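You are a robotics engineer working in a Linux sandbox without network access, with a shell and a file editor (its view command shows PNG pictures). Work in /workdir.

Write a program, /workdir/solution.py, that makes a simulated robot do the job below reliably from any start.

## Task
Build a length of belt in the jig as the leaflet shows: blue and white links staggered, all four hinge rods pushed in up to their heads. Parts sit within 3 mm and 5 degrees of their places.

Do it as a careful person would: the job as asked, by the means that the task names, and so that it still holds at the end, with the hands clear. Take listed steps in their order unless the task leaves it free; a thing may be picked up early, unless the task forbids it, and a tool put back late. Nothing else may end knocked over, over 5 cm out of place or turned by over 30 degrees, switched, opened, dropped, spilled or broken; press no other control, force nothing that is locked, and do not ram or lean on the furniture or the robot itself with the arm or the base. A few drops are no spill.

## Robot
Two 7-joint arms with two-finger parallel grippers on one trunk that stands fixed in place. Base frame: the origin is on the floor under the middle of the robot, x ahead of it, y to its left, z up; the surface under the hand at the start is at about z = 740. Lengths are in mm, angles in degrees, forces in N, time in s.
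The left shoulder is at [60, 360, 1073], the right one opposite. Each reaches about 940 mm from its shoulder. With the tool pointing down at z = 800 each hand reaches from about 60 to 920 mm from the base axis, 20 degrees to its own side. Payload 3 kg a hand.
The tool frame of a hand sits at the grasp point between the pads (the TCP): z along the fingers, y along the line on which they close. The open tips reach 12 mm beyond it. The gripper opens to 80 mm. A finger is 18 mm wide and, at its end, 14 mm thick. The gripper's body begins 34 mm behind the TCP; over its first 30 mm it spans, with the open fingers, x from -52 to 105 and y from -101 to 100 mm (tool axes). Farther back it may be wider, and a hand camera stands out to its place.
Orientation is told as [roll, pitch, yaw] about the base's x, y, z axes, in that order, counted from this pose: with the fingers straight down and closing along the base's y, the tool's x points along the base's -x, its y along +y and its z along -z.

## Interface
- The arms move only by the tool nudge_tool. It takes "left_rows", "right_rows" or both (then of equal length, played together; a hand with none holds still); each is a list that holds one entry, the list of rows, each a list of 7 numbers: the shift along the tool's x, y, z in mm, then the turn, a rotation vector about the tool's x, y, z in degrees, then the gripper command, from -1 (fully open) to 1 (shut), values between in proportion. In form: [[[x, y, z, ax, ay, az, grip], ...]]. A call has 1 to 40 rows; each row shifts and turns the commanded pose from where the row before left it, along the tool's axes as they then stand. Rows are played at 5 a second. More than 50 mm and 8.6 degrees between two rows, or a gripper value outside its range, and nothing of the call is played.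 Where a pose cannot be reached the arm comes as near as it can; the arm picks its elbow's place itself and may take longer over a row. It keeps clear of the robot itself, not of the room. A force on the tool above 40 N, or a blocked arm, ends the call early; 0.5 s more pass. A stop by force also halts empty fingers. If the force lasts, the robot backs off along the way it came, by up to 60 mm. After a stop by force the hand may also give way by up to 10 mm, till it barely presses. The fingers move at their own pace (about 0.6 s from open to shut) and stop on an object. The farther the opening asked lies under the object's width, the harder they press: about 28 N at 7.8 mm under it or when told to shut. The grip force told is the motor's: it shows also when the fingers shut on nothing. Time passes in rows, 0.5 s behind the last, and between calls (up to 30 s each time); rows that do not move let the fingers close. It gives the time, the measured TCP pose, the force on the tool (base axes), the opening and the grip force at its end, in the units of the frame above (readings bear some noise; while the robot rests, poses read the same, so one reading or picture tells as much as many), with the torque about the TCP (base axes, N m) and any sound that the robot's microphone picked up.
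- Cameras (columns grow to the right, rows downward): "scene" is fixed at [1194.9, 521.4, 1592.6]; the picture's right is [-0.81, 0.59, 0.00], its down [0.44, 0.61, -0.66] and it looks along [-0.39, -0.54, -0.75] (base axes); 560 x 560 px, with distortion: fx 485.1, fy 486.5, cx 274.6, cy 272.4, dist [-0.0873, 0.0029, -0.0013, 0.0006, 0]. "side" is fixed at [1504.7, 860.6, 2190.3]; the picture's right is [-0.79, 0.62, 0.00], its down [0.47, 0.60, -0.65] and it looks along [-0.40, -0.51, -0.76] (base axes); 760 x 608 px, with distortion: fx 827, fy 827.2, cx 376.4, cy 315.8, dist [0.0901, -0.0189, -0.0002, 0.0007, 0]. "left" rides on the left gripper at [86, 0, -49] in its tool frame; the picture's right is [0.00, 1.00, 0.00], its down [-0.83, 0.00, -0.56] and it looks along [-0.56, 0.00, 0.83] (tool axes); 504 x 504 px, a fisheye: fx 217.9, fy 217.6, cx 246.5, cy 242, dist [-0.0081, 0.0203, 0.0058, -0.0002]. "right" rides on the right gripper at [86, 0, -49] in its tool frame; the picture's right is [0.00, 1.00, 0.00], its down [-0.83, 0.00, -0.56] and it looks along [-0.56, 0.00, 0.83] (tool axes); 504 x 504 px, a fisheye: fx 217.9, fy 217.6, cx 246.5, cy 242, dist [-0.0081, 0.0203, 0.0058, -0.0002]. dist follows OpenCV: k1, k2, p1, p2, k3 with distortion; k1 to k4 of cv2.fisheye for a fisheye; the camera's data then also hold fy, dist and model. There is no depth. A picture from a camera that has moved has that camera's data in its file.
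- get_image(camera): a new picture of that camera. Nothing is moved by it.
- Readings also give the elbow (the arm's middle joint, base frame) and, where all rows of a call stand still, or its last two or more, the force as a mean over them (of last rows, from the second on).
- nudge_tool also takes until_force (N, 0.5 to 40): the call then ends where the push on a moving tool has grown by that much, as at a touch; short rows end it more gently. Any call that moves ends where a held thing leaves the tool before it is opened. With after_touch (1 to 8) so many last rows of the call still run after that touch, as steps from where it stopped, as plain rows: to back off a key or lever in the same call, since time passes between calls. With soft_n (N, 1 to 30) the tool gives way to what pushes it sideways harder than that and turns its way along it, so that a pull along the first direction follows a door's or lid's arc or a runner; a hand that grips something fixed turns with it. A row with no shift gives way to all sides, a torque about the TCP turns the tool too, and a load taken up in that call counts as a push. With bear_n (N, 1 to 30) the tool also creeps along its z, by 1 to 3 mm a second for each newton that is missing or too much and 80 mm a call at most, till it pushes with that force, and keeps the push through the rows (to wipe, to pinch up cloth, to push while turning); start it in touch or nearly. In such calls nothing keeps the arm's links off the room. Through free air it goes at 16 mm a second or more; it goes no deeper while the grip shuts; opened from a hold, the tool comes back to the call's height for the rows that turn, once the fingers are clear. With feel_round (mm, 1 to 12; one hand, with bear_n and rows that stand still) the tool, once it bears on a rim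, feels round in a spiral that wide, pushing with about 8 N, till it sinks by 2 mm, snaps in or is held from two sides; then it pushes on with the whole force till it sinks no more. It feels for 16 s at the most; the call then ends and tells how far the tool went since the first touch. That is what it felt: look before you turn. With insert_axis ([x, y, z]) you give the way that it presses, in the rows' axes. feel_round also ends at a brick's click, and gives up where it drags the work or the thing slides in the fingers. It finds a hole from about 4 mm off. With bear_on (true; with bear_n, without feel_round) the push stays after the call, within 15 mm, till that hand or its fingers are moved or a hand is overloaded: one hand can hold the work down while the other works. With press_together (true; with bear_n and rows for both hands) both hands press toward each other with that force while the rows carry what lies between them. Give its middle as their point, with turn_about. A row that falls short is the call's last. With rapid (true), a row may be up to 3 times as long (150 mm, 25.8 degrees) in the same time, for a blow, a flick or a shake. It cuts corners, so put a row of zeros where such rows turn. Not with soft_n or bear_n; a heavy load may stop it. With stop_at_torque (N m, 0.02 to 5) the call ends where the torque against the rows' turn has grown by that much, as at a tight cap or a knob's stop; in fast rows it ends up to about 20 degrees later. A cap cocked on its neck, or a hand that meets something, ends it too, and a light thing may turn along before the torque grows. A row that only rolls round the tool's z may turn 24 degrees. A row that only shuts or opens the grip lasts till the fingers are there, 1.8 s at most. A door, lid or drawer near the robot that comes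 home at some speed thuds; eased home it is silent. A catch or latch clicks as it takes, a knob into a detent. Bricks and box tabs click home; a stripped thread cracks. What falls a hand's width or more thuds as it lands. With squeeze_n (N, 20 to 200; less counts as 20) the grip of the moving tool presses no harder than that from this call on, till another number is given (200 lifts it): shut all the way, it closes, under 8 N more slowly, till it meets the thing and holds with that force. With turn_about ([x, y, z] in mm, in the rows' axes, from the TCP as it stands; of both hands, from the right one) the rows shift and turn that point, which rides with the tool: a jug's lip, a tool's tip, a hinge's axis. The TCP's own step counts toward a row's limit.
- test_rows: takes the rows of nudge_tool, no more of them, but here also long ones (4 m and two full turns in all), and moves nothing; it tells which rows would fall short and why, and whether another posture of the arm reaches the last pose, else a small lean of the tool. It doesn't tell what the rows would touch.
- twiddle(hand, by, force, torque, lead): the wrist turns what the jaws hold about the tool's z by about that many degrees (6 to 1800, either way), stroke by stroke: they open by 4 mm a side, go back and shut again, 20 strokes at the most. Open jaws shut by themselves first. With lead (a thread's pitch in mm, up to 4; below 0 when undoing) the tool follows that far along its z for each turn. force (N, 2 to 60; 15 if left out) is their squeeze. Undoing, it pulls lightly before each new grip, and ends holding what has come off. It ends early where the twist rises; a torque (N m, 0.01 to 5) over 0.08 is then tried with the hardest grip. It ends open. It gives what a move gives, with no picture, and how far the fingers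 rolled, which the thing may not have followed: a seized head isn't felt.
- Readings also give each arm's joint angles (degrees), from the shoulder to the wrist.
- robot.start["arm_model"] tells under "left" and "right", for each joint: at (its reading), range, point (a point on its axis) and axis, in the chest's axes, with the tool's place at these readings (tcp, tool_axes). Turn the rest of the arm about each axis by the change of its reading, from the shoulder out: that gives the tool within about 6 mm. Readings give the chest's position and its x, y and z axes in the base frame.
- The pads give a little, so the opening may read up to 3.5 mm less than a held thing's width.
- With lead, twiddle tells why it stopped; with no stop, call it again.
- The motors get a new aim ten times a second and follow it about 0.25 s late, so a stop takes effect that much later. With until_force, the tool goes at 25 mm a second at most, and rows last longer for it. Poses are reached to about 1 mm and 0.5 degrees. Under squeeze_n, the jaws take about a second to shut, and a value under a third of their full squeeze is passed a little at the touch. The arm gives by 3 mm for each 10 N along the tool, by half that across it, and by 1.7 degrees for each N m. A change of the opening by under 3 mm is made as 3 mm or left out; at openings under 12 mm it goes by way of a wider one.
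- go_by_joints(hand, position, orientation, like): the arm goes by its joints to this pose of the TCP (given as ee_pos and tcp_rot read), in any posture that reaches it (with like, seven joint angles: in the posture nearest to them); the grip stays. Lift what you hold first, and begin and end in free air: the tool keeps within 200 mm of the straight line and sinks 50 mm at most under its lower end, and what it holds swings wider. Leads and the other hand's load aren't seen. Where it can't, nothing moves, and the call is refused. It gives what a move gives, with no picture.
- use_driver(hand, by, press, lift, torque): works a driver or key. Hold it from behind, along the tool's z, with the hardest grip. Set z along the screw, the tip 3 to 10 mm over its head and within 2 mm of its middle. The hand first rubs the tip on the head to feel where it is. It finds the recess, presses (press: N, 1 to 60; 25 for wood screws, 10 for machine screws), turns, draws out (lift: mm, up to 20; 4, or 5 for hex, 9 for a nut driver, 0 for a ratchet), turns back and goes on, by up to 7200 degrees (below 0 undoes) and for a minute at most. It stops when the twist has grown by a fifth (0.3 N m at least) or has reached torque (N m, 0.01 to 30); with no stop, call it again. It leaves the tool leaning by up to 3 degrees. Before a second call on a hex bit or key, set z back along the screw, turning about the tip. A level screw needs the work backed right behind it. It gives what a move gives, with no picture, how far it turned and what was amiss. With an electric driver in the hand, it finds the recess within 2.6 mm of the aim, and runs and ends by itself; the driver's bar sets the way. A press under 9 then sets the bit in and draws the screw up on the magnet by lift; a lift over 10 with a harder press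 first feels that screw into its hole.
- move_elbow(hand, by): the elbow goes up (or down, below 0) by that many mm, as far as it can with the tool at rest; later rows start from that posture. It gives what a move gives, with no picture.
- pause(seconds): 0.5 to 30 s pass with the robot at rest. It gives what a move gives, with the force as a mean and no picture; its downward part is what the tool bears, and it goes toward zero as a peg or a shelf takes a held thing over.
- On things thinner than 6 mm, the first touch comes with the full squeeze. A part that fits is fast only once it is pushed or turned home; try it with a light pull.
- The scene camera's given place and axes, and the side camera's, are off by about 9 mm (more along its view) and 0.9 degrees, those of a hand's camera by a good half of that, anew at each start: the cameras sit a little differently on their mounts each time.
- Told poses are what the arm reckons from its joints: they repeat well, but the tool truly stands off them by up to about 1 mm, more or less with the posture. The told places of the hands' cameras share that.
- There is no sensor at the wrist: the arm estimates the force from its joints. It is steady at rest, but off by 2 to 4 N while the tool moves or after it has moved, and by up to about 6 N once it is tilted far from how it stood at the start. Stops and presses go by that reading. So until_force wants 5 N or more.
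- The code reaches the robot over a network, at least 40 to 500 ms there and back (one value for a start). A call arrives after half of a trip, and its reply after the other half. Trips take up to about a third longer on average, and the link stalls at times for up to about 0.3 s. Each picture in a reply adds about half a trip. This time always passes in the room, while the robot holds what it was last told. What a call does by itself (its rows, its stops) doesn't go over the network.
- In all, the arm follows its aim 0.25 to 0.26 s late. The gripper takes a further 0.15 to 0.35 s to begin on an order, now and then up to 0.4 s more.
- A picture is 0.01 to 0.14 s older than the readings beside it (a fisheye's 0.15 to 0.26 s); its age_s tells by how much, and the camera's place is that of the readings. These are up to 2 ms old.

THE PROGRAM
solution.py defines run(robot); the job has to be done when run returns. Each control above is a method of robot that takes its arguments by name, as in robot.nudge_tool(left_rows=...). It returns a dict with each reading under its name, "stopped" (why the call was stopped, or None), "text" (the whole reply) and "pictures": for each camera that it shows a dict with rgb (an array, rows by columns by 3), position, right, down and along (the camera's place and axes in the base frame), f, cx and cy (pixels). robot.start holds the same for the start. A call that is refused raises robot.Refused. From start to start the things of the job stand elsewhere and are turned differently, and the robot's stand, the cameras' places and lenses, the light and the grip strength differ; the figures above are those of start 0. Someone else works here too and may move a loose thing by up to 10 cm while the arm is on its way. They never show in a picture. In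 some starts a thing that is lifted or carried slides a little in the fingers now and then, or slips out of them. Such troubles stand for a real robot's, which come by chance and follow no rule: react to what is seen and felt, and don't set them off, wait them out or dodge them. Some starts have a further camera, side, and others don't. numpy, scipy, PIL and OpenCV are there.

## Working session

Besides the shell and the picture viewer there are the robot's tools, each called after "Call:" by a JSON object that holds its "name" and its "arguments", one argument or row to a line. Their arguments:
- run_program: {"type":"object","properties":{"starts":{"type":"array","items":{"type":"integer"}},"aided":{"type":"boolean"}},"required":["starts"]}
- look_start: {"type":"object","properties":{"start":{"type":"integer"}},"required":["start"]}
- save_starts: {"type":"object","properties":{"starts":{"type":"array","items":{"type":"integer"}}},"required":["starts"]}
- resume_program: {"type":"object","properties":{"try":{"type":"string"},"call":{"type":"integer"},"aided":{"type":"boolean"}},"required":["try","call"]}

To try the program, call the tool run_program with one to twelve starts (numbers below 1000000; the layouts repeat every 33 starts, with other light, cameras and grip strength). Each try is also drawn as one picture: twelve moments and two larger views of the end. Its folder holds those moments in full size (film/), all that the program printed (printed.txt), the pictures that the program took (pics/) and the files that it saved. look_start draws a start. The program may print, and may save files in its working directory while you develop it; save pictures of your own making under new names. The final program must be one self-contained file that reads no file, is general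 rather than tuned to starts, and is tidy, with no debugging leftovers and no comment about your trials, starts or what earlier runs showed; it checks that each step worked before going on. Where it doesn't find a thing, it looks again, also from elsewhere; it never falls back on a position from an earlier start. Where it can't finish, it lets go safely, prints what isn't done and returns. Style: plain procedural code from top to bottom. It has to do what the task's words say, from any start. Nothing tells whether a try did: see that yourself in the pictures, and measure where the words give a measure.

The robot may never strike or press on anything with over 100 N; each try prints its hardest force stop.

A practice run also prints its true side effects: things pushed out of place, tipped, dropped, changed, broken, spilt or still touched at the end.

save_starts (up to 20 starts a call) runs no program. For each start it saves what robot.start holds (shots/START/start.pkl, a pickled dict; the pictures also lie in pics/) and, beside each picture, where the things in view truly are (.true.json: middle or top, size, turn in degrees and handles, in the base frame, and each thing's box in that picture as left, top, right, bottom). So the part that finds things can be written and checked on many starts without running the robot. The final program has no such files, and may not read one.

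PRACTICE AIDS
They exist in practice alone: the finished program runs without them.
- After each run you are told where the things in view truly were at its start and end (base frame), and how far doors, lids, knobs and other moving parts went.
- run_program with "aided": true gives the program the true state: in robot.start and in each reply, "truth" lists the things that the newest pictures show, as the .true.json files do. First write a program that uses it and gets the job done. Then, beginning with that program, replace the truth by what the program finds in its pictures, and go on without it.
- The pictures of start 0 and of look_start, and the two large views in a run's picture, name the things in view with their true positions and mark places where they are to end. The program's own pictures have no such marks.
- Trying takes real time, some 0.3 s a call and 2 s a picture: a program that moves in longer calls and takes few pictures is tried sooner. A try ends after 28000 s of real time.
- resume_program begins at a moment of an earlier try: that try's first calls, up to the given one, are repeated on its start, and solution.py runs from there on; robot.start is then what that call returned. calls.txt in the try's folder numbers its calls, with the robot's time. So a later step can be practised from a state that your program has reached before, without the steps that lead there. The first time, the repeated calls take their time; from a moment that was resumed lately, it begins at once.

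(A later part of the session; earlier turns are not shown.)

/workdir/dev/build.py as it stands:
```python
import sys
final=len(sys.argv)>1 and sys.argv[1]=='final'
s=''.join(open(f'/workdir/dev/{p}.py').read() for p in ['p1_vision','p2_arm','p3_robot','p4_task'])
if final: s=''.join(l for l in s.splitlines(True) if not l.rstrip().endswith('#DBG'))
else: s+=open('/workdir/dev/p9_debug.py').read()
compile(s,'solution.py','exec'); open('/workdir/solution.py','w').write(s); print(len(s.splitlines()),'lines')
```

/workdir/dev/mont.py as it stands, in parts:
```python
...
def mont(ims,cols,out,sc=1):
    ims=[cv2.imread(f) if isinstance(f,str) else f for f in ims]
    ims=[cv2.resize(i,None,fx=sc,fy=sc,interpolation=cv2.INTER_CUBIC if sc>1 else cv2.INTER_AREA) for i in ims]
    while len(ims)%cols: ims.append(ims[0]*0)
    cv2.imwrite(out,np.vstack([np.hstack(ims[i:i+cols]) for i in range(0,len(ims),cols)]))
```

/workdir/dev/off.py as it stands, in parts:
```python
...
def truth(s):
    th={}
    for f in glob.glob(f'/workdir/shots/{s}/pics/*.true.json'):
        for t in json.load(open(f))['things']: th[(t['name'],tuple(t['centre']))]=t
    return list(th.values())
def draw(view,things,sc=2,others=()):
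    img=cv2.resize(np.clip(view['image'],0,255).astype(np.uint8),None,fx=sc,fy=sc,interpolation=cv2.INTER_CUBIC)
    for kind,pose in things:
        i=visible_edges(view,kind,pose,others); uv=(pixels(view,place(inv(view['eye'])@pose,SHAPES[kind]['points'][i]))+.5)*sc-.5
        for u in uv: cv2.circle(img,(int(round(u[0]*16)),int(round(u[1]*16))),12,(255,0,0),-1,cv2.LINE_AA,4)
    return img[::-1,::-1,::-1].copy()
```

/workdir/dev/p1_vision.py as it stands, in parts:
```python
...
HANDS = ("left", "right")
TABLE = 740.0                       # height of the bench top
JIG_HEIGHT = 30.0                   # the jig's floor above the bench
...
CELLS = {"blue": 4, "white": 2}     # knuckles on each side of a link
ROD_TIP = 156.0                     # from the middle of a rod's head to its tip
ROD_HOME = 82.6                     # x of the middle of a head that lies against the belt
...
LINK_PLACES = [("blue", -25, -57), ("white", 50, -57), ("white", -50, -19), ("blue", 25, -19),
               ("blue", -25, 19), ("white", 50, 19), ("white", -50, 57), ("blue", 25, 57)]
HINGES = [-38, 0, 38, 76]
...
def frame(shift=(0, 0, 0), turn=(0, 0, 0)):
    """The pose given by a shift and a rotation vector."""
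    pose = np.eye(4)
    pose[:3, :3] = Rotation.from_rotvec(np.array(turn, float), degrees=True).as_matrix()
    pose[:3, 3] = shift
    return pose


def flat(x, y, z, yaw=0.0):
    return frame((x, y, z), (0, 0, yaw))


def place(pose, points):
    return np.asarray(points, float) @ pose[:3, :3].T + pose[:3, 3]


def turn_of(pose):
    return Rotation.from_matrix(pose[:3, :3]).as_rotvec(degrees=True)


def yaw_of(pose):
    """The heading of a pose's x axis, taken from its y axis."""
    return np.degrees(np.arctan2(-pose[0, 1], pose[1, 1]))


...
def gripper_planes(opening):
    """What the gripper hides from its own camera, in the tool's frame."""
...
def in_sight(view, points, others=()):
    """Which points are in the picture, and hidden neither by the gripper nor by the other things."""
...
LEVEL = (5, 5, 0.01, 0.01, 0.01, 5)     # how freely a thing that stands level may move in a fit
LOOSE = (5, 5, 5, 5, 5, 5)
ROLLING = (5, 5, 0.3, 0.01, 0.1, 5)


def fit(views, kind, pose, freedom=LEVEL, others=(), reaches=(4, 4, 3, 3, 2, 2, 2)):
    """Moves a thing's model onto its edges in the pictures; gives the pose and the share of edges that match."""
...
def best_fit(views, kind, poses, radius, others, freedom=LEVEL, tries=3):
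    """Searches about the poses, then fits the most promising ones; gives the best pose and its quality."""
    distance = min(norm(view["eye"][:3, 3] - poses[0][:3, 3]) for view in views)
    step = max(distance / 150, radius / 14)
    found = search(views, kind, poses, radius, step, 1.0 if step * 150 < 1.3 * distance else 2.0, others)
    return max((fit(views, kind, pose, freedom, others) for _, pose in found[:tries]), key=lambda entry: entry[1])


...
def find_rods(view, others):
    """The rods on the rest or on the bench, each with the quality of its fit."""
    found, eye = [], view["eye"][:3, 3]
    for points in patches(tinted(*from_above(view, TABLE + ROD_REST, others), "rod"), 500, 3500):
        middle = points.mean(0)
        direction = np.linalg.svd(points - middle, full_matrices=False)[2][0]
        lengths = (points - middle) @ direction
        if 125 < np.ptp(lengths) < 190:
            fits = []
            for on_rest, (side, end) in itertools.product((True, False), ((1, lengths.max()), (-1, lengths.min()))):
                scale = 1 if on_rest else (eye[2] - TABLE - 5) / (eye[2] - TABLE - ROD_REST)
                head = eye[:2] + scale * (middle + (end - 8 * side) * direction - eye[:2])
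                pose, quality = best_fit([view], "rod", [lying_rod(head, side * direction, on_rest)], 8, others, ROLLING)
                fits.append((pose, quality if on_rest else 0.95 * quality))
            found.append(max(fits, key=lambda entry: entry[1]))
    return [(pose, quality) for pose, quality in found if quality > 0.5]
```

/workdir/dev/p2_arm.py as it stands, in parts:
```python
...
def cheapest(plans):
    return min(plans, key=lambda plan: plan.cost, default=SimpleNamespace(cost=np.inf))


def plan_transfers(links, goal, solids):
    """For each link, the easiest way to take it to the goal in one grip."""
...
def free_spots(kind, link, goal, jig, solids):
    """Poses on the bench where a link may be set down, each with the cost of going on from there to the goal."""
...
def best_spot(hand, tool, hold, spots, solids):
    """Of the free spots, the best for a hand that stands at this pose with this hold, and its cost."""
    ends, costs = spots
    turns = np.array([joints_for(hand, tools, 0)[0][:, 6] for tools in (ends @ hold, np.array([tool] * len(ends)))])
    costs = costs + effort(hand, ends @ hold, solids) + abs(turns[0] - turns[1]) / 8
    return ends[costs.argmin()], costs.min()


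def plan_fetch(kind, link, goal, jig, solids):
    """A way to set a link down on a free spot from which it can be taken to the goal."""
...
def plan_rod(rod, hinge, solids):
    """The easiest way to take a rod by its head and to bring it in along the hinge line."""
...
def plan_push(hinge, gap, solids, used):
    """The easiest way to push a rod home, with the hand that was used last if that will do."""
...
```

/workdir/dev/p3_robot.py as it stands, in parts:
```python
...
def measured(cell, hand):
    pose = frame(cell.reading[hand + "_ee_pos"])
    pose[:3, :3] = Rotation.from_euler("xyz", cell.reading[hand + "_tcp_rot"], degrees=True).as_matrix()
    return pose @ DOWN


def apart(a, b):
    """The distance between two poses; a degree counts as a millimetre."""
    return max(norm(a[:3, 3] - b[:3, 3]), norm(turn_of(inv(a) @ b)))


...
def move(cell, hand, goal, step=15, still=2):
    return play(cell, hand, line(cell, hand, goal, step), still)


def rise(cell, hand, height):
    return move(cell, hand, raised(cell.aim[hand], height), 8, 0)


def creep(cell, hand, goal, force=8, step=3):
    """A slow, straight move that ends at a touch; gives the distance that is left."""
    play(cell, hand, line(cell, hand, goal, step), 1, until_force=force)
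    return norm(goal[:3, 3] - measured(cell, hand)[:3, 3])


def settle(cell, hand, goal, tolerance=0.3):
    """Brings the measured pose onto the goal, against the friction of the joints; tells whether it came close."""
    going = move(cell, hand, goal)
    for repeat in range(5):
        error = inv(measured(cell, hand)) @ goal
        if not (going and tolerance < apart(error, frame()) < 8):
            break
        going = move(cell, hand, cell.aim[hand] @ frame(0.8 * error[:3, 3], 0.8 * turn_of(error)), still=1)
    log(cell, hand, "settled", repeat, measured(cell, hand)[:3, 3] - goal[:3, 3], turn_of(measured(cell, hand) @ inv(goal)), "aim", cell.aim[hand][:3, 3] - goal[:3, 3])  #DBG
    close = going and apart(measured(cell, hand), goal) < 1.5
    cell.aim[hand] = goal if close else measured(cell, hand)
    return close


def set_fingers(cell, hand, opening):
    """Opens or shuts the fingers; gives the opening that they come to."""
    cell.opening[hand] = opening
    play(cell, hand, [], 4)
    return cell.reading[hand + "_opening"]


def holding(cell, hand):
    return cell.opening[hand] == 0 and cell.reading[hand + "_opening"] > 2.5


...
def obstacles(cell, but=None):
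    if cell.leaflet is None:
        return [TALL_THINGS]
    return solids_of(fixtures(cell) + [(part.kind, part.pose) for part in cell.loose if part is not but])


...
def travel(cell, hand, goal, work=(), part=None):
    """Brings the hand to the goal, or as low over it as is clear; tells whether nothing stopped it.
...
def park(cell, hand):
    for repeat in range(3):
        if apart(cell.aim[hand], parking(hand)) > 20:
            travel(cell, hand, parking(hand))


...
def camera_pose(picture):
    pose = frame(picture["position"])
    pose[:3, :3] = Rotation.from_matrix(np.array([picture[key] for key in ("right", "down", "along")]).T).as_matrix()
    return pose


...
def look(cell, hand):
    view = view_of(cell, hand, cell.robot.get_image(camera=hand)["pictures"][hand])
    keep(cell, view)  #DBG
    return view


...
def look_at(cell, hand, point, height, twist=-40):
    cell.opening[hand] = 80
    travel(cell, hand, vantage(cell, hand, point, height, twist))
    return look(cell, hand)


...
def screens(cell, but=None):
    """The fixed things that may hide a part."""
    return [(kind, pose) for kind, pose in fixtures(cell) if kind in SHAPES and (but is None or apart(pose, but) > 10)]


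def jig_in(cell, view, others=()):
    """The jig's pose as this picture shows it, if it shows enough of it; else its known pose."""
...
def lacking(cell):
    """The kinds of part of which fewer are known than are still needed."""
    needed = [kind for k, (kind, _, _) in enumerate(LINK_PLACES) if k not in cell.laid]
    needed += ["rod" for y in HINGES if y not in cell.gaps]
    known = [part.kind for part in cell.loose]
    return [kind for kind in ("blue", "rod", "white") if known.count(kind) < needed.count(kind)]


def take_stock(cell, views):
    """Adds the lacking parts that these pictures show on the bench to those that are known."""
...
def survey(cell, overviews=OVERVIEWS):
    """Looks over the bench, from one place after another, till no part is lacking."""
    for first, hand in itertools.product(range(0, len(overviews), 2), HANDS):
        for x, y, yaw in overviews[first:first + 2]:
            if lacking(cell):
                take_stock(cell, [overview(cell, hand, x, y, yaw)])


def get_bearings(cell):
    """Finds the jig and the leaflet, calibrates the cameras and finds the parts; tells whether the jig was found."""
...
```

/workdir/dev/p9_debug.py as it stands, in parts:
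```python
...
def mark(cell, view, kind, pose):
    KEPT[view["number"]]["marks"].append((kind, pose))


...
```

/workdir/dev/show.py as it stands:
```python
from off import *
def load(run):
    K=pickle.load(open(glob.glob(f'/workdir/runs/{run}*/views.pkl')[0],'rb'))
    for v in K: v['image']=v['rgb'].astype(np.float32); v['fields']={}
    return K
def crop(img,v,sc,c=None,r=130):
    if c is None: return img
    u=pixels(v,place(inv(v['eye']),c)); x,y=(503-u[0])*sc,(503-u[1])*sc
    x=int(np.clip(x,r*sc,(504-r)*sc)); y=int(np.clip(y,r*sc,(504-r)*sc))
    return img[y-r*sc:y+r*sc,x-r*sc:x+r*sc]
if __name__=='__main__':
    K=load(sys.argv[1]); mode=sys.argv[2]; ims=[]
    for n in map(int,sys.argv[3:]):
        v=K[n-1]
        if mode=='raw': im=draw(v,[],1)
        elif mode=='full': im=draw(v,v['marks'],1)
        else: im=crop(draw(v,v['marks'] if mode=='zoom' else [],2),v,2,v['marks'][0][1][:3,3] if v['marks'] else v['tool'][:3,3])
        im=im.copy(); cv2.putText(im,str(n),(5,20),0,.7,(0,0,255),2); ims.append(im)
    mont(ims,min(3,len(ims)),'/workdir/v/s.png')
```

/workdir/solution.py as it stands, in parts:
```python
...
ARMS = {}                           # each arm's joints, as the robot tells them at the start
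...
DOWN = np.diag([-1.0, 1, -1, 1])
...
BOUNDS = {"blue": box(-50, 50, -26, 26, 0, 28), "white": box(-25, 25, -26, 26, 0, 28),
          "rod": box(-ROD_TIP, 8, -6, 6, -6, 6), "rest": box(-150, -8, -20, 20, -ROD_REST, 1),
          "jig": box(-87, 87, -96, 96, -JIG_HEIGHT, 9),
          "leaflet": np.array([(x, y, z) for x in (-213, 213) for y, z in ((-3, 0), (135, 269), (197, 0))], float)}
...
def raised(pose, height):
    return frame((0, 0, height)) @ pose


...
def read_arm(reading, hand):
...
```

```bash
cd /workdir/dev; cat > p4_task.py <<'E'


# ---------------------------------------------------------------- handling the parts

GRIP_WIDTHS = {"blue": (3.5, 9), "white": (3.5, 9), "rod": (9, 13.5)}   # what the fingers read on a rib or a head


def forget(cell, part):
    cell.loose = [other for other in cell.loose if other is not part]


def surroundings(cell, but=None):
    return screens(cell) + [(part.kind, part.pose) for part in cell.loose if part is not but]


def find_again(cell, hand, part):
    """Looks for a part that is not where it was: nearby from three sides, then all over the bench."""
    log(cell, hand, "FIND AGAIN", part.kind, part.pose[:3, 3])  #DBG
    forget(cell, part)
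    middle, views = place(part.pose, BOUNDS[part.kind].mean(0)), []
    for twist in (-40, -130, 50):
        if part.kind in lacking(cell):
            views.append(look_at(cell, hand, np.r_[middle[:2], TABLE], 190, twist))
            take_stock(cell, views[-1:])
    survey(cell)


def close_fit(cell, view, part):
    """The pose of a loose part in a close picture, and the quality of the fit."""
    others, rod = surroundings(cell, part), part.kind == "rod"
    poses = [part.pose @ flat(0, 0, 0, turn) for turn in (0, -4, 4, -8, 8)]
    level = best_fit([view], part.kind, poses, 12 if rod else 28, others, ROLLING if rod else LEVEL)
    aslant = fit([view], part.kind, level[0], TUMBLING if rod else LOOSE, others)
    mark(cell, view, part.kind, (aslant if aslant[1] > level[1] + 0.1 else level)[0])  #DBG
    log(cell, view["hand"], "close", part.kind, level[0][:3, 3], yaw_of(level[0]), "moved", apart(level[0], part.pose), level[1], "aslant", (inv(level[0]) @ aslant[0])[:3, 3], turn_of(inv(level[0]) @ aslant[0]), aslant[1])  #DBG
    return aslant if aslant[1] > level[1] + 0.1 else level


def let_go(cell, hand, opening):
    set_fingers(cell, hand, opening)
    rise(cell, hand, 45)


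def pick_up(cell, part, plan):
    """Looks at the part from just above it and grips it; tells whether the hand holds it."""
    hand = plan.hand
    cell.opening[hand] = max(plan.opening, 44)
    part.misses += 1
    if not travel(cell, hand, raised(plan.start @ plan.grip, 45), [plan.start @ plan.grip], part):
        return False
    pose, quality = close_fit(cell, look(cell, hand), part)
    if quality < 0.5 or part.misses > 4:
        cell.doubted.append(part)
        find_again(cell, hand, part)
        return False
    start, shifted, part.pose = pose @ inv(part.pose) @ plan.start, apart(pose, part.pose), pose
    if shifted > 10:
        return False
    cell.opening[hand] = plan.opening
    settle(cell, hand, start @ flat(0, 0, 19) @ plan.grip, 0.7)
    left = creep(cell, hand, start @ plan.grip)
    log(cell, hand, "down", left, measured(cell, hand)[:3, 3] - (start @ plan.grip)[:3, 3])  #DBG
    if left < 3.5 and GRIP_WIDTHS[part.kind][0] < set_fingers(cell, hand, 0) < GRIP_WIDTHS[part.kind][1]:
        log(cell, hand, "gripped", cell.reading[hand + "_opening"], cell.reading[hand + "_grasp_force"], cell.reading[hand + "_wrist_force"])  #DBG
        part.grip, part.misses = plan.hold, 0
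        return True
    log(cell, hand, "MISSED", cell.reading[hand + "_opening"])  #DBG
    let_go(cell, hand, plan.opening)
    return False


def carry(cell, hand, part, goal, work):
    """Carries the held part to the goal, or as low over it as is clear; tells whether it got there."""
    for repeat in range(3):
        if holding(cell, hand):
            if travel(cell, hand, goal @ part.grip, [pose @ part.grip for pose in work], part):
                return holding(cell, hand)
            set_fingers(cell, hand, 0)
    return False


def see_in_hand(cell, view, part):
    """Measures how the part sits in the fingers, for it may have slid; tells whether it is seen there."""
    pose = view["tool"] @ inv(part.grip)
    if part.kind == "rod":
        view = dict(view, gripper=gripper_planes(18))
        near = fit([view], "rod", pose, (3, 1, 2, 0.01, 2, 0.7))
        poses = [pose @ frame((0, 0, rise), (0, tip, 0)) for rise in (-8, -4, 0, 4) for tip in range(-12, 13)]
        far = best_fit([view], "rod", poses, 9, (), (3, 1, 3, 0.01, 3, 0.7), 8)
    else:
        near = fit([view], part.kind, pose, (3, 1.5, 2, 1.5, 3, 1.5))
        poses = [pose @ frame((0, 0, rib), (0, tip, 0)) @ flat(0, 0, -21) for rib in (21, 17) for tip in range(-24, 25, 4)]
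        far = near if near[1] > 0.6 else best_fit([view], part.kind, poses, 14, (), LOOSE, 5)
    found, quality = far if far[1] > near[1] + 0.1 else near
    mark(cell, view, part.kind, found)  #DBG
    log(cell, view["hand"], "in hand", part.kind, (inv(pose) @ found)[:3, 3], turn_of(inv(pose) @ found), near[1], far[1])  #DBG
    if quality > 0.35:
        part.grip = inv(found) @ view["tool"]
    return quality > 0.35 and holding(cell, view["hand"])


def set_down(cell, hand, part, spot):
    """Sets the held part down on this spot; where it has got elsewhere, it is looked for."""
    if carry(cell, hand, part, raised(spot, 36), [spot]):
        see_in_hand(cell, look(cell, hand), part)
        settle(cell, hand, raised(spot, 12) @ part.grip, 1)
    if holding(cell, hand):
        creep(cell, hand, raised(cell.aim[hand], (spot @ part.grip)[2, 3] - 1 - cell.aim[hand][2, 3]))
    part.pose = measured(cell, hand) @ inv(part.grip)
    placed = holding(cell, hand) and apart(part.pose, spot) < 4
    log(cell, hand, "set down" if placed else "LOST", part.kind, part.pose[:3, 3], place(inv(cell.jig), part.pose[:3, 3]))  #DBG
    let_go(cell, hand, 30)
    if placed:
        part.pose = spot
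    else:
        find_again(cell, hand, part)


# ---------------------------------------------------------------- the links

def lay_link(cell, hand, part, end):
    """Lowers the held link into the jig, steering by the link and the jig in one picture; tells whether it is in."""
    if not carry(cell, hand, part, raised(end, 36), [end]):
        return False
    for attempt in range(8):
        view = look(cell, hand)
        if not see_in_hand(cell, view, part):
            break
        jig = jig_in(cell, view, [(part.kind, view["tool"] @ inv(part.grip))])
        goal = jig @ inv(cell.jig) @ end @ part.grip
        off = apart(view["tool"], raised(goal, 18))
        if off > 6:
            move(cell, hand, raised(goal, max(view["tool"][2, 3] - goal[2, 3], 18)), still=0)
        if settle(cell, hand, raised(goal, 18)) and off < 2:
            creep(cell, hand, raised(goal, -0.6), 7, 2)
            log(cell, hand, "lowered", (inv(part.grip) @ frame() @ part.grip)[0, 0] * (measured(cell, hand)[:3, 3] - goal[:3, 3]), cell.reading[hand + "_wrist_force"])  #DBG
            if holding(cell, hand) and measured(cell, hand)[2, 3] - goal[2, 3] < 2:
                let_go(cell, hand, 18)
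                return True
            move(cell, hand, raised(goal, 18), 5)
    return False


def seated(cell, view, jig, k):
    """Whether the picture shows a link lying properly in place k."""
    kind, x, y = LINK_PLACES[k]
    goal = jig @ flat(x, y, 0)
    pose, quality = fit([view], kind, goal, (2, 2, 2, 2, 2, 2), screens(cell, goal))
    error = inv(goal) @ pose
    mark(cell, view, kind, pose)  #DBG
    log(cell, view["hand"], "SEAT", k, error[:3, 3], turn_of(error), quality)  #DBG
    return quality > 0.45 and norm(error[:3, 3]) < 2.8 and norm(turn_of(error)) < 4


def check_links(cell, hand, places, twists):
    """Looks at laid links from one side after another; one that is not seen in its place counts as loose again."""
    for twist in twists:
        if places:
            middle = place(cell.jig, [(*LINK_PLACES[k][1:], 14) for k in places]).mean(0)
            view = look_at(cell, hand, middle, 130, twist) if twist else look(cell, hand)
            jig = jig_in(cell, view)
            places = [k for k in places if not seated(cell, view, jig, k)]
    for k in places:
        cell.laid.remove(k)
        kind, x, y = LINK_PLACES[k]
        find_again(cell, hand, SimpleNamespace(kind=kind, pose=cell.jig @ flat(x, y, 0)))


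def choose_link(cell, k):
    """The link to handle next and its plan; one that lies awkwardly is first brought to a better spot."""
    kind, x, y = LINK_PLACES[k]
    goal, solids = cell.jig @ flat(x, y, 0), obstacles(cell)
    links = [part for part in cell.loose if part.kind in CELLS]
    fallen = [part for part in links if part.pose[2, 3] > TABLE + 3]
    for part in fallen or links:
        if fallen and part.kind != kind or plan_transfers([part.pose], part.pose, solids)[0].cost > 140:
            plan = plan_fetch(part.kind, part.pose, cell.jig, cell.jig, obstacles(cell, part))
            if plan.cost < np.inf:
                return part, plan
    links = [part for part in fallen or links if part.kind == kind]
    *plans, ideal = plan_transfers([part.pose for part in links] + [goal], goal, solids)
    for part, plan in sorted(zip(links, plans), key=lambda pair: pair[1].cost + 5 * pair[0].misses - 20 * pair[0].score):
        if plan.cost > ideal.cost + 50:
            plan = cheapest([plan, plan_fetch(kind, part.pose, goal, cell.jig, obstacles(cell, part))])
        if plan.cost < np.inf:
            return part, plan
    return None, None


def look_afresh(cell):
    cell.loose, cell.doubted = [], []
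    survey(cell)


def lay_next_link(cell):
    """One go at the first empty place; tells whether there was a link to try."""
    k = min(set(range(len(LINK_PLACES))) - set(cell.laid))
    part, plan = choose_link(cell, k)
    if part is None:
        return False
    hand = plan.hand
    log(cell, hand, "PLAN", k, part.kind, part.pose[:3, 3], "cost", plan.cost, turn_of(plan.grip @ DOWN), plan.grip[0, 3], "to", plan.end[:3, 3])  #DBG
    if not pick_up(cell, part, plan):
        return True
    if plan.end[2, 3] < TABLE + JIG_HEIGHT / 2:
        set_down(cell, hand, part, plan.end)
    elif lay_link(cell, hand, part, plan.end):
        forget(cell, part)
        cell.laid.append(k)
        check_links(cell, hand, [k], (None, -40, -130))
        if len(cell.laid) == len(LINK_PLACES):
            check_links(cell, hand, list(cell.laid), (-40, -130, 50))
    else:
        solids, link = obstacles(cell, part), measured(cell, hand) @ inv(part.grip)
        spots = free_spots(part.kind, link, plan.end, cell.jig, solids)
        set_down(cell, hand, part, best_spot(hand, measured(cell, hand), part.grip, spots, solids)[0])
    return True


# ---------------------------------------------------------------- the rods

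# Where a rod's tip butts against a knuckle, the rod is tried again, turned by these angles about its head.
PECKS = [(0, 0), (0, 0), (-1, 0), (1, 0), (0, 1), (0, -1), (-1, 1), (-1, -1), (1, 1), (1, -1), (-2, 0), (2, 0)]


def line_up(cell, hand, part, hinge):
    """Sets the held rod on the hinge line, its tip just before the belt; gives that line as the camera sees it."""
    for repeat in range(5):
        view = look(cell, hand)
        if not see_in_hand(cell, view, part):
            return None
        seen = jig_in(cell, view) @ inv(cell.jig) @ hinge
        tip = place(inv(seen) @ view["tool"] @ inv(part.grip), (-ROD_TIP, 0, 0))
        log(cell, hand, "tip", tip)  #DBG
        if tip[0] > 8:
            move(cell, hand, seen @ flat(ROD_TIP + tip[0], 0, 0) @ part.grip, still=0)
        settle(cell, hand, seen @ flat(ROD_TIP, 0, 0) @ part.grip, 0.4)
        if norm(tip) < 2:
            break
    return seen


def thread_rod(cell, hand, part, hinge):
    """Feeds the held rod along the hinge line till the fingers come to the jig; gives how far it still sticks out."""
    if not carry(cell, hand, part, hinge @ flat(ROD_TIP + 18, 0, 0), [hinge @ flat(x, 0, 0) for x in (20, 90, 170)]):
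        return None
    gap, seen = ROD_TIP, hinge
    for count, peck in enumerate(PECKS):
        if gap == ROD_TIP:
            seen = line_up(cell, hand, part, hinge)
        if seen is None or not holding(cell, hand):
            break
        grip, last = frame(turn=(0, *peck)) @ part.grip, 21 - part.grip[0, 3]
        settle(cell, hand, seen @ flat(gap, 0, 0) @ grip, 0.4)
        for goal, force, step in ((ROD_TIP - 22, 9, 2), (last, 12 + 2 * min(count, 7), 3)):
            if goal < gap:
                gap = goal + creep(cell, hand, seen @ flat(goal, 0, 0) @ grip, force, step)
                log(cell, hand, "threading", peck, goal, gap, cell.reading[hand + "_wrist_force"])  #DBG
            if gap > goal + 3:
                break
        if gap < last + 3 and holding(cell, hand):
            return gap
        gap = min(gap + 12, ROD_TIP)
        move(cell, hand, seen @ flat(gap, 0, 0) @ grip, 4)
    if holding(cell, hand) and gap < ROD_TIP:
        move(cell, hand, seen @ flat(ROD_TIP, 0, 0) @ part.grip, 5)
    return None


def measure_rod(cell, hand, y):
    """Looks how far the rod at this hinge sticks out, and notes it; tells whether there is one."""
    head = place(cell.jig, (ROD_HOME + cell.gaps.pop(y, 60), y, 7))
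    for twist in (-40, -130, 50):
        view = look_at(cell, hand, head, 120, twist)
        hinge = jig_in(cell, view) @ flat(ROD_HOME, y, 7)
        poses = [hinge @ flat(gap, 0, 0) for gap in range(-4, ROD_TIP - 15, 3)]
        pose, quality = best_fit([view], "rod", poses, 1, screens(cell), (5, 1, 1, 0.01, 0.5, 0.5), 5)
        mark(cell, view, "rod", pose)  #DBG
        log(cell, hand, "ROD GAP", y, (inv(hinge) @ pose)[:3, 3], quality)  #DBG
        if quality > 0.45:
            cell.gaps[y] = (inv(hinge) @ pose)[0, 3]
            return True
    return False


def start_rod(cell, y):
    """One go at putting a rod into this hinge; tells whether there was a rod to try."""
    hinge = cell.jig @ flat(ROD_HOME, y, 7)
    choices = [(part, plan_rod(part.pose, hinge, obstacles(cell))) for part in cell.loose if part.kind == "rod"]
    choices = [(part, plan) for part, plan in choices if plan.cost < np.inf]
    if not choices:
        return False
    part, plan = min(choices, key=lambda pair: pair[1].cost + 5 * pair[0].misses)
    hand = cell.last_hand = plan.hand
    log(cell, hand, "PLAN ROD", y, part.pose[:3, 3], plan.cost, plan.roll, turn_of(plan.grip @ DOWN))  #DBG
    if not pick_up(cell, part, plan):
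        return True
    roll = plan.roll - np.degrees(np.arctan2(part.grip[2, 1], -part.grip[1, 1]))
    gap = thread_rod(cell, hand, part, hinge @ frame(turn=(roll, 0, 0)))
    if gap is None and holding(cell, hand):
        set_down(cell, hand, part, part.pose)
        return True
    part.pose = measured(cell, hand) @ inv(part.grip)
    forget(cell, part)
    set_fingers(cell, hand, 24)
    if gap is None:
        rise(cell, hand, 45)
        if not (abs(place(inv(hinge), part.pose[:3, 3]))[1:].max() < 5 and measure_rod(cell, hand, y)):
            find_again(cell, hand, part)
    else:
        move(cell, hand, frame(25 * hinge[:3, 0]) @ cell.aim[hand], 8)
        cell.gaps[y] = gap
    return True


def push_rod(cell, y, force):
    """Pushes on the head of the rod in this hinge with the shut fingers, then looks at it."""
    hinge, gap = cell.jig @ flat(ROD_HOME, y, 7), cell.gaps[y]
    plan = plan_push(hinge, gap, obstacles(cell), cell.last_hand)
    hand, behind = plan.hand, hinge @ flat(gap + 12, 0, 0) @ plan.grip
    cell.opening[hand] = 0
    if plan.cost < np.inf and travel(cell, hand, behind, [behind, hinge @ plan.grip]):
        settle(cell, hand, behind, 0.7)
        left = creep(cell, hand, hinge @ flat(-6, 0, 0) @ plan.grip, force, 2)
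        log(cell, hand, "pushed", left - 6, cell.reading[hand + "_wrist_force"])  #DBG
        cell.gaps[y] = max(left - 6, 0)
        move(cell, hand, frame(15 * hinge[:3, 0]) @ cell.aim[hand], 5, 0)
        rise(cell, hand, 45)
    if not measure_rod(cell, hand, y):
        find_again(cell, hand, SimpleNamespace(kind="rod", pose=hinge @ flat(gap, 0, 0)))


# ---------------------------------------------------------------- the job

def open_hinges(cell):
    return [y for y in HINGES if cell.gaps.get(y, ROD_TIP) > 1]


def build_belt(cell):
    """Works through the leaflet's steps; a step that didn't work comes up again."""
    fresh_looks, pushes = 0, dict.fromkeys(HINGES, 0)
    for step in range(60):
        if len(cell.laid) < len(LINK_PLACES):
            found = lay_next_link(cell)
        elif not open_hinges(cell):
            return
        elif open_hinges(cell)[0] in cell.gaps:
            y = open_hinges(cell)[0]
            if pushes[y] == 4:
                return
            push_rod(cell, y, 12 + 6 * pushes[y])
            pushes[y] += 1
        else:
            found = start_rod(cell, open_hinges(cell)[0])
        if not found:
            if fresh_looks == 3:
                return
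            look_afresh(cell)
            fresh_looks += 1


def run(robot):
    ARMS.update({hand: read_arm(robot.start, hand) for hand in HANDS})
    cell = SimpleNamespace(robot=robot, reading=robot.start, opening=dict.fromkeys(HANDS, 80), last_hand=HANDS[0],
                           jig=None, leaflet=None, rests=[], loose=[], doubted=[], laid=[], gaps={})
    cell.aim = {hand: measured(cell, hand) for hand in HANDS}
    cell.told_mount = {hand: inv(cell.aim[hand]) @ camera_pose(robot.start["pictures"][hand]) for hand in HANDS}
    cell.mount = dict(cell.told_mount)
    if get_bearings(cell):
        build_belt(cell)
    else:
        print("Not done: the jig was not found.")
    for hand in HANDS:
        park(cell, hand)
    for k, (kind, _, _) in enumerate(LINK_PLACES):
        if k not in cell.laid:
            print(f"Not done: the {kind} link of row {k // 2 + 1} is not in its place.")
    for y in open_hinges(cell):
        print(f"Not done: the rod behind row {HINGES.index(y) + 1} is not pushed home.")
E
python3 - <<'E'
s=open('/workdir/dev/p1_vision.py').read()
s=s.replace("ROLLING = (5, 5, 0.3, 0.01, 0.1, 5)\n","ROLLING = (5, 5, 0.3, 0.01, 0.1, 5)\nTUMBLING = (5, 5, 5, 0.01, 5, 5)\n")
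open('/workdir/dev/p1_vision.py','w').write(s)
s=open('/workdir/dev/p4_task.py').read()
s=s.replace("(inv(part.grip) @ frame() @ part.grip)[0, 0] * (measured(cell, hand)[:3, 3] - goal[:3, 3])","measured(cell, hand)[:3, 3] - goal[:3, 3]")
s=s.replace("frame((0, 0, rise), (0, tip, 0)) for rise in","frame((0, 0, up), (0, tip, 0)) for up in")
open('/workdir/dev/p4_task.py','w').write(s)
E
python3 build.py; python3 -m pyflakes ../solution.py 2>&1 | head
cat > t_x.py <<'E'
from show import *
np.set_printoptions(precision=1,suppress=True,linewidth=200)
for p in ('p2_arm','p3_robot','p4_task'): exec(open(p+'.py').read())
log=lambda *a:None; mark=log
for run in ('010_start41','010_start36','009_start0','009_start6'):
    K=load(run); 
    ns=[i for i,v in enumerate(K) if len(v['laid'])==8 and not v['marks']]
    v=K[ns[-1]]; out=[]
    for i in ns[-5:]:
      v=K[i]
      for y in HINGES:
        cell=SimpleNamespace(jig=v['jig'],leaflet=v['leaflet'],laid=list(range(8)),gaps={},rests=[])
        hinge = jig_in(cell, v) @ flat(ROD_HOME, y, 7); t=time.time()
        poses = [hinge @ flat(gap, 0, 0) for gap in range(-4, 141, 3)]
        pose, q = best_fit([v], "rod", poses, 1, screens(cell), (5, 1, 1, 0.01, 0.5, 0.5), 5)
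        out.append(f'{(inv(hinge)@pose)[:3,3]}{q:.2f}')
      print(run,i+1,*out[-4:])
    print('  seats',[ (lambda p,q,g:f'{norm((inv(g)@p)[:3,3]):.1f}/{norm(turn_of(inv(g)@p)):.1f}/{q:.2f}')(*fit([v],k,jig_in(cell,v)@flat(x,y,0),(2,)*6,screens(cell,cell.jig@flat(x,y,0))),jig_in(cell,v)@flat(x,y,0)) for k,x,y in LINK_PLACES])
# rod finding in survey views
for run in ('010_start52','010_start49','010_start40','010_start60','010_start67','010_start68','010_start41','010_start36'):
    K=load(run); s=int(run[9:])%33; T=[flat(*t['centre'],t['yaw'])@flat(74,0,0) for t in truth(s) if t['name']=='hinge rod']
    cell=SimpleNamespace(jig=K[-1]['jig'],leaflet=K[-1]['leaflet'],laid=[],gaps={},rests=[]); out=[]
    for i in range(10):
        v=K[i]; f=find_rods(v,screens(cell))
        if f: out.append(f'{i}:'+','.join(f'{min(apart(p,t) for t in T):.0f}({q:.2f})' for p,q in f))
    print(run,' '.join(out))
E
python3 t_x.py
```

```text
1491 lines
python3.13: No module named pyflakes
010_start41 47 [-0.7  1.   0.5]0.64 [17.8  1.1  0. ]0.05 [17.7 -1.2  0. ]0.05 [0.7 1.3 0. ]0.00
010_start41 52 [-0.6  0.9  0.3]0.71 [-1.   1.   0.5]0.62 [19.5 -1.1 -0.1]0.05 [27.8  1.2 -0. ]0.00
010_start41 57 [-0.8  0.3  0.4]0.73 [-0.3  0.7  0.9]0.74 [-1.1  0.9  0.4]0.68 [69.9  1.1  0. ]0.00
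010_start41 63 [-1.   0.6  0.4]0.67 [-1.2  0.6  0.3]0.67 [-1.4  0.9  0. ]0.71 [-1.5  0.4  0.2]0.59
010_start41 64 [14.6 -1.1  0. ]0.31 [14.7 -2.5  0.4]0.27 [14.5 -2.1  0. ]0.28 [-1.   0.7  0.2]0.86
  seats ['1.6/1.8/0.66', '2.1/0.9/0.69', '1.4/1.1/0.75', '1.3/0.9/0.65', '0.6/1.0/0.66', '1.2/0.7/0.74', '1.1/0.1/0.79', '1.3/0.7/0.66']
010_start36 50 [-1.   0.8  0.6]0.91 [17.9 -1.2  0. ]0.06 [17.9 -1.2  0. ]0.11 [0.6 1.4 0. ]0.00
010_start36 55 [-1.   1.1  0.4]0.76 [-1.1  1.   0.5]0.84 [7.6 0.  0.1]0.05 [0.8 1.2 0. ]0.00
010_start36 60 [-0.8  1.   0.3]0.79 [-0.3  1.   0.5]0.79 [-1.1  1.5  0.3]0.75 [126.2  -1.2  -0. ]0.00
010_start36 65 [-1.9  0.5 -0.4]0.82 [-1.4  0.7 -0.1]0.76 [-1.5  1.3 -0.1]0.84 [-0.8 -0.2  0.5]0.77
010_start36 66 [14.9 -2.4  0.7]0.34 [15.2 -2.2  0.3]0.30 [14.6 -1.7  0. ]0.32 [-0.9  0.2  0.2]0.89
  seats ['1.7/1.0/0.82', '1.3/1.6/0.83', '0.8/0.6/0.87', '1.3/0.6/0.75', '0.7/0.8/0.71', '1.2/0.8/0.86', '0.9/0.2/0.87', '1.3/0.6/0.76']
009_start0 52 [-0.9  1.4  0.5]0.57 [19. -1. -0.]0.01 [ 3.9 -1.1 -0. ]0.00 [27.7 -1.3 -0. ]0.00
009_start0 57 [-0.8  1.1  0.2]0.77 [-0.5  1.4  0.6]0.62 [ 0.8 -1.   0. ]0.02 [24.9 -1.1 -0. ]0.00
009_start0 62 [-0.9  1.4  0.1]0.78 [-0.5  1.1  0.6]0.72 [-1.1  1.   0.3]0.57 [47. -1.  0.]0.00
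009_start0 67 [-1.3  1.3 -0. ]0.71 [-0.9  1.   0.3]0.74 [-0.8  0.4  0.2]0.69 [-0.3 -0.5  0.7]0.82
009_start0 68 [14.5 -2.2  0.7]0.31 [14.4 -2.4  0.4]0.30 [14.4 -0.  -0. ]0.34 [-1.2 -0.   0.2]0.83
  seats ['1.7/1.2/0.77', '1.6/1.2/0.77', '1.2/1.2/0.77', '1.4/0.3/0.73', '1.3/1.6/0.73', '1.2/1.0/0.81', '0.6/0.6/0.83', '1.2/0.8/0.77']
009_start6 47 [-1.2  0.9  0.4]0.73 [18.5  0.  -0. ]0.04 [18.4 -1.3 -0.1]0.09 [0.6 1.4 0. ]0.00
009_start6 52 [-0.9  1.4  0.3]0.79 [-0.8  1.8  0.5]0.71 [ 8.5 -1.1  0.1]0.05 [42.8  1.2  0. ]0.00
009_start6 57 [-1.4  1.3 -0. ]0.77 [-1.   1.5  0.1]0.78 [-0.6  0.7  0.4]0.70 [0.8 1.2 0. ]0.00
009_start6 62 [-1.7  1.4 -0. ]0.72 [-1.5  1.3  0.1]0.73 [-1.4  1.3  0. ]0.77 [-0.8  0.4  0.7]0.71
009_start6 63 [-2.   1.  -0.6]0.86 [-2.7  1.3  0.2]0.49 [-2.1  1.3 -0.3]0.77 [-1.7  0.7 -0.2]0.95
  seats ['0.9/0.5/0.83', '1.3/0.2/0.89', '1.1/0.5/0.87', '4.9/1.9/0.71', '1.6/0.7/0.70', '1.9/0.8/0.86', '1.6/0.2/0.79', '1.9/0.7/0.84']
010_start52 1:16(0.73),14(0.70),16(0.63),15(0.71) 3:19(0.58),20(0.58),18(0.60) 7:16(0.72),27(0.66),29(0.67) 9:14(0.62),180(0.56)
010_start49 0:3(0.68),2(0.61),180(0.60),1(0.64) 2:3(0.85),3(0.77),3(0.84),3(0.90) 8:180(0.73),17(0.72),179(0.65),28(0.69)
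010_start40 0:10(0.92),10(0.88),10(0.84),10(0.88) 2:10(0.86),11(0.91),11(0.91),11(0.85) 4:14(0.74),15(0.72) 8:11(0.75) 9:14(0.71),14(0.74)
010_start60 0:12(0.78),11(0.77),11(0.72),19(0.71) 1:2(0.90),2(0.78),1(0.88),1(0.82) 3:4(0.87),3(0.90),3(0.91),3(0.90) 5:26(0.73),13(0.72) 7:179(0.67),2(0.69)
010_start67 1:8(0.55),7(0.64),8(0.56),8(0.66) 2:7(0.75),19(0.78) 3:10(0.74),10(0.81),10(0.80),9(0.80) 5:8(0.78),9(0.73),9(0.69),30(0.76) 7:8(0.65)
010_start68 0:6(0.87),17(0.89),17(0.84),5(0.81) 2:15(0.85),16(0.83),15(0.83),16(0.85) 4:20(0.73),16(0.69),16(0.71),180(0.87) 8:2(0.76),2(0.76),4(0.78),5(0.70) 9:21(0.73),24(0.76),7(0.79)
010_start41 0:17(0.53),15(0.57),15(0.54) 2:7(0.54),7(0.55),7(0.58),13(0.56) 9:11(0.75)
010_start36 0:5(0.75),5(0.77),5(0.70),18(0.66) 2:3(0.75),3(0.76),3(0.78),4(0.76) 3:180(0.70),12(0.75) 4:12(0.74) 7:22(0.76) 8:26(0.69),8(0.77),8(0.71),10(0.74)
```

```bash
cd /workdir/dev; python3 - <<'E'
s=open('p1_vision.py').read()
s=s.replace("""            found.append(max(fits, key=lambda entry: entry[1]))
    return [(pose, quality) for pose, quality in found if quality > 0.5]""","""            found.append(max(fits, key=lambda entry: entry[1]))
    return [(pose, quality) for pose, quality in found
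            if quality > 0.5 and in_sight(view, place(pose, [(12, 0, 0), (-ROD_TIP - 4, 0, 0)]), others).all()]""")
open('p1_vision.py','w').write(s)
s=open('p4_task.py').read()
s=s.replace("""    level = best_fit([view], part.kind, poses, 12 if rod else 28,""","""    if rod:
        poses += [pose @ flat(8 - ROD_TIP, 0, 0, 180) for pose in poses]
    level = best_fit([view], part.kind, poses, 12 if rod else 28,""")
s=s.replace("""    for twist in (-40, -130, 50):
        view = look_at(cell, hand, head, 120, twist)
""","""    for twist in (None, -40, -130, 50):
        view = look_at(cell, hand, head, 120, twist) if twist else look(cell, hand)
""")
open('p4_task.py','w').write(s)
E
cat > t_x.py <<'E'
from show import *
np.set_printoptions(precision=1,suppress=True,linewidth=200)
for p in ('p2_arm','p3_robot','p4_task'): exec(open(p+'.py').read())
log=lambda *a:None; mark=log
for run in ('010_start52','010_start49','010_start40','010_start60','010_start67','010_start68','010_start41','010_start36'):
    K=load(run); s=int(run[9:])%33; T=[flat(*t['centre'],t['yaw'])@flat(74,0,0) for t in truth(s) if t['name']=='hinge rod']
    cell=SimpleNamespace(jig=K[-1]['jig'],leaflet=K[-1]['leaflet'],laid=[],gaps={},rests=[],loose=[]); out=[]
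    M={v['hand']:inv(v['tool'])@v['eye'] for v in K}
    for i in range(10):
        v=K[i]; v['eye']=v['tool']@M[v['hand']]; f=find_rods(v,screens(cell))
        if f: out.append(f'{i}:'+','.join(f'{min(apart(p,t) for t in T):.0f}({q:.2f})' for p,q in f))
    print(run,' '.join(out))
    for i,v in enumerate(K):
        if v['marks'] and v['marks'][0][0]=='rod' and v['marks'][0][1][2,3]<765:
            p0=v['marks'][0][1]; p,q=close_fit(cell,v,SimpleNamespace(kind='rod',pose=p0)); print('    close',i,round(min(apart(p0,t) for t in T),1),round(min(apart(p,t) for t in T),1),round(q,2),end='')
    print()
E
python3 t_x.py
```

```text
010_start52 1:2(0.74),1(0.81),3(0.70),3(0.77) 3:2(0.60),3(0.68),3(0.68) 6:2(0.52) 7:6(0.70),5(0.68) 9:2(0.67)
    close 49 1.9 1.7 0.86    close 54 1.6 1.3 0.87    close 59 1.2 0.9 0.85    close 64 179.5 0.8 0.5
010_start49 0:2(0.69),1(0.61),180(0.57),2(0.63) 2:2(0.86),1(0.78),2(0.79),2(0.83) 8:1(0.70),179(0.73),2(0.74),4(0.78)
    close 51 0.5 0.5 0.85    close 52 1.1 1.1 0.78    close 53 0.8 0.8 0.88    close 54 1.1 1.1 0.88    close 55 1.3 1.1 0.84    close 56 1.6 1.6 0.83    close 57 1.6 1.6 0.89    close 58 2.1 3.9 0.9
010_start40 0:1(0.90),1(0.85),1(0.84),1(0.89) 2:1(0.91),2(0.91),1(0.92),1(0.91) 4:2(0.77),3(0.76) 8:3(0.77) 9:1(0.71),2(0.73)

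010_start60 0:179(0.67),3(0.72),179(0.57),179(0.58) 1:2(0.86),2(0.87),2(0.86),1(0.91) 3:2(0.88),2(0.89),2(0.87),1(0.88) 5:0(0.73) 7:180(0.67),10(0.65)

010_start67 1:2(0.59),1(0.66),2(0.61),3(0.70) 2:1(0.76),25(0.79) 3:2(0.82),1(0.84),2(0.86),2(0.86) 5:1(0.77),1(0.79),1(0.73),1(0.77) 7:1(0.61),1(0.60)
    close 44 0.5 0.6 0.76
010_start68 0:0(0.82),1(0.86),1(0.84),1(0.82) 2:1(0.90),1(0.89),1(0.90),1(0.91) 4:3(0.74),2(0.73),180(0.69),2(0.73) 8:0(0.73),1(0.71),2(0.79),2(0.75) 9:1(0.75),1(0.75)
    close 44 0.5 0.6 0.88
010_start41 0:2(0.57),1(0.58),2(0.58) 2:1(0.64),2(0.65),2(0.63),2(0.66) 9:2(0.69)
    close 42 1.1 4.1 0.91    close 47 0.7 0.6 0.78    close 52 0.6 5.2 0.89    close 57 13.7 178.6 0.35    close 58 0.7 6.3 0.89
010_start36 0:1(0.64),1(0.83),1(0.77),1(0.75) 2:1(0.89),0(0.90),0(0.87),1(0.80) 3:180(0.70) 4:2(0.78) 8:180(0.71),3(0.75),3(0.67),1(0.64)
    close 45 0.5 0.4 0.9    close 50 0.6 0.6 0.88    close 55 1.1 1.2 0.88    close 60 0.8 0.8 0.89
```

```bash
cd /workdir/dev; cat > t_x.py <<'E'
from show import *
np.set_printoptions(precision=1,suppress=True,linewidth=200)
for p in ('p2_arm','p3_robot','p4_task'): exec(open(p+'.py').read())
log=lambda *a:None; mark=log; ims=[]
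for run,i in (('010_start60',0),('010_start49',8),('010_start68',4),('010_start36',3),('010_start67',2),('010_start60',7)):
    K=load(run); s=int(run[9:])%33; T=[flat(*t['centre'],t['yaw'])@flat(74,0,0) for t in truth(s) if t['name']=='hinge rod']
    cell=SimpleNamespace(jig=K[-1]['jig'],leaflet=K[-1]['leaflet'],laid=[],gaps={},rests=[],loose=[])
    M={v['hand']:inv(v['tool'])@v['eye'] for v in K}
    v=K[i]; v['eye']=v['tool']@M[v['hand']]; f=find_rods(v,screens(cell))
    print([round(fit([v],'rod',t,ROLLING,screens(cell))[1],2) for t in T],[round(q,2) for p,q in f])
    ims.append(crop(draw(v,[('rod',p) for p,q in f if min(apart(p,t) for t in T)>8],3),v,3,place(T[1],(-74,0,0)),75))
mont(ims,3,'/workdir/v/s.png')
E
python3 t_x.py
```

```text
[0.75, 0.74, 0.71, 0.77] [0.67, 0.72, 0.57, 0.58]
[0.74, 0.78, 0.74, 0.68] [0.7, 0.73, 0.74, 0.78]
[0.71, 0.77, 0.71, 0.74] [0.74, 0.73, 0.69, 0.73]
[0.81, 0.8, 0.81, 0.85] [0.7]
[0.8, 0.81, 0.77, 0.79] [0.76, 0.79]
[0.0, 0.72, 0.72, 0.7] [0.67, 0.65]
```

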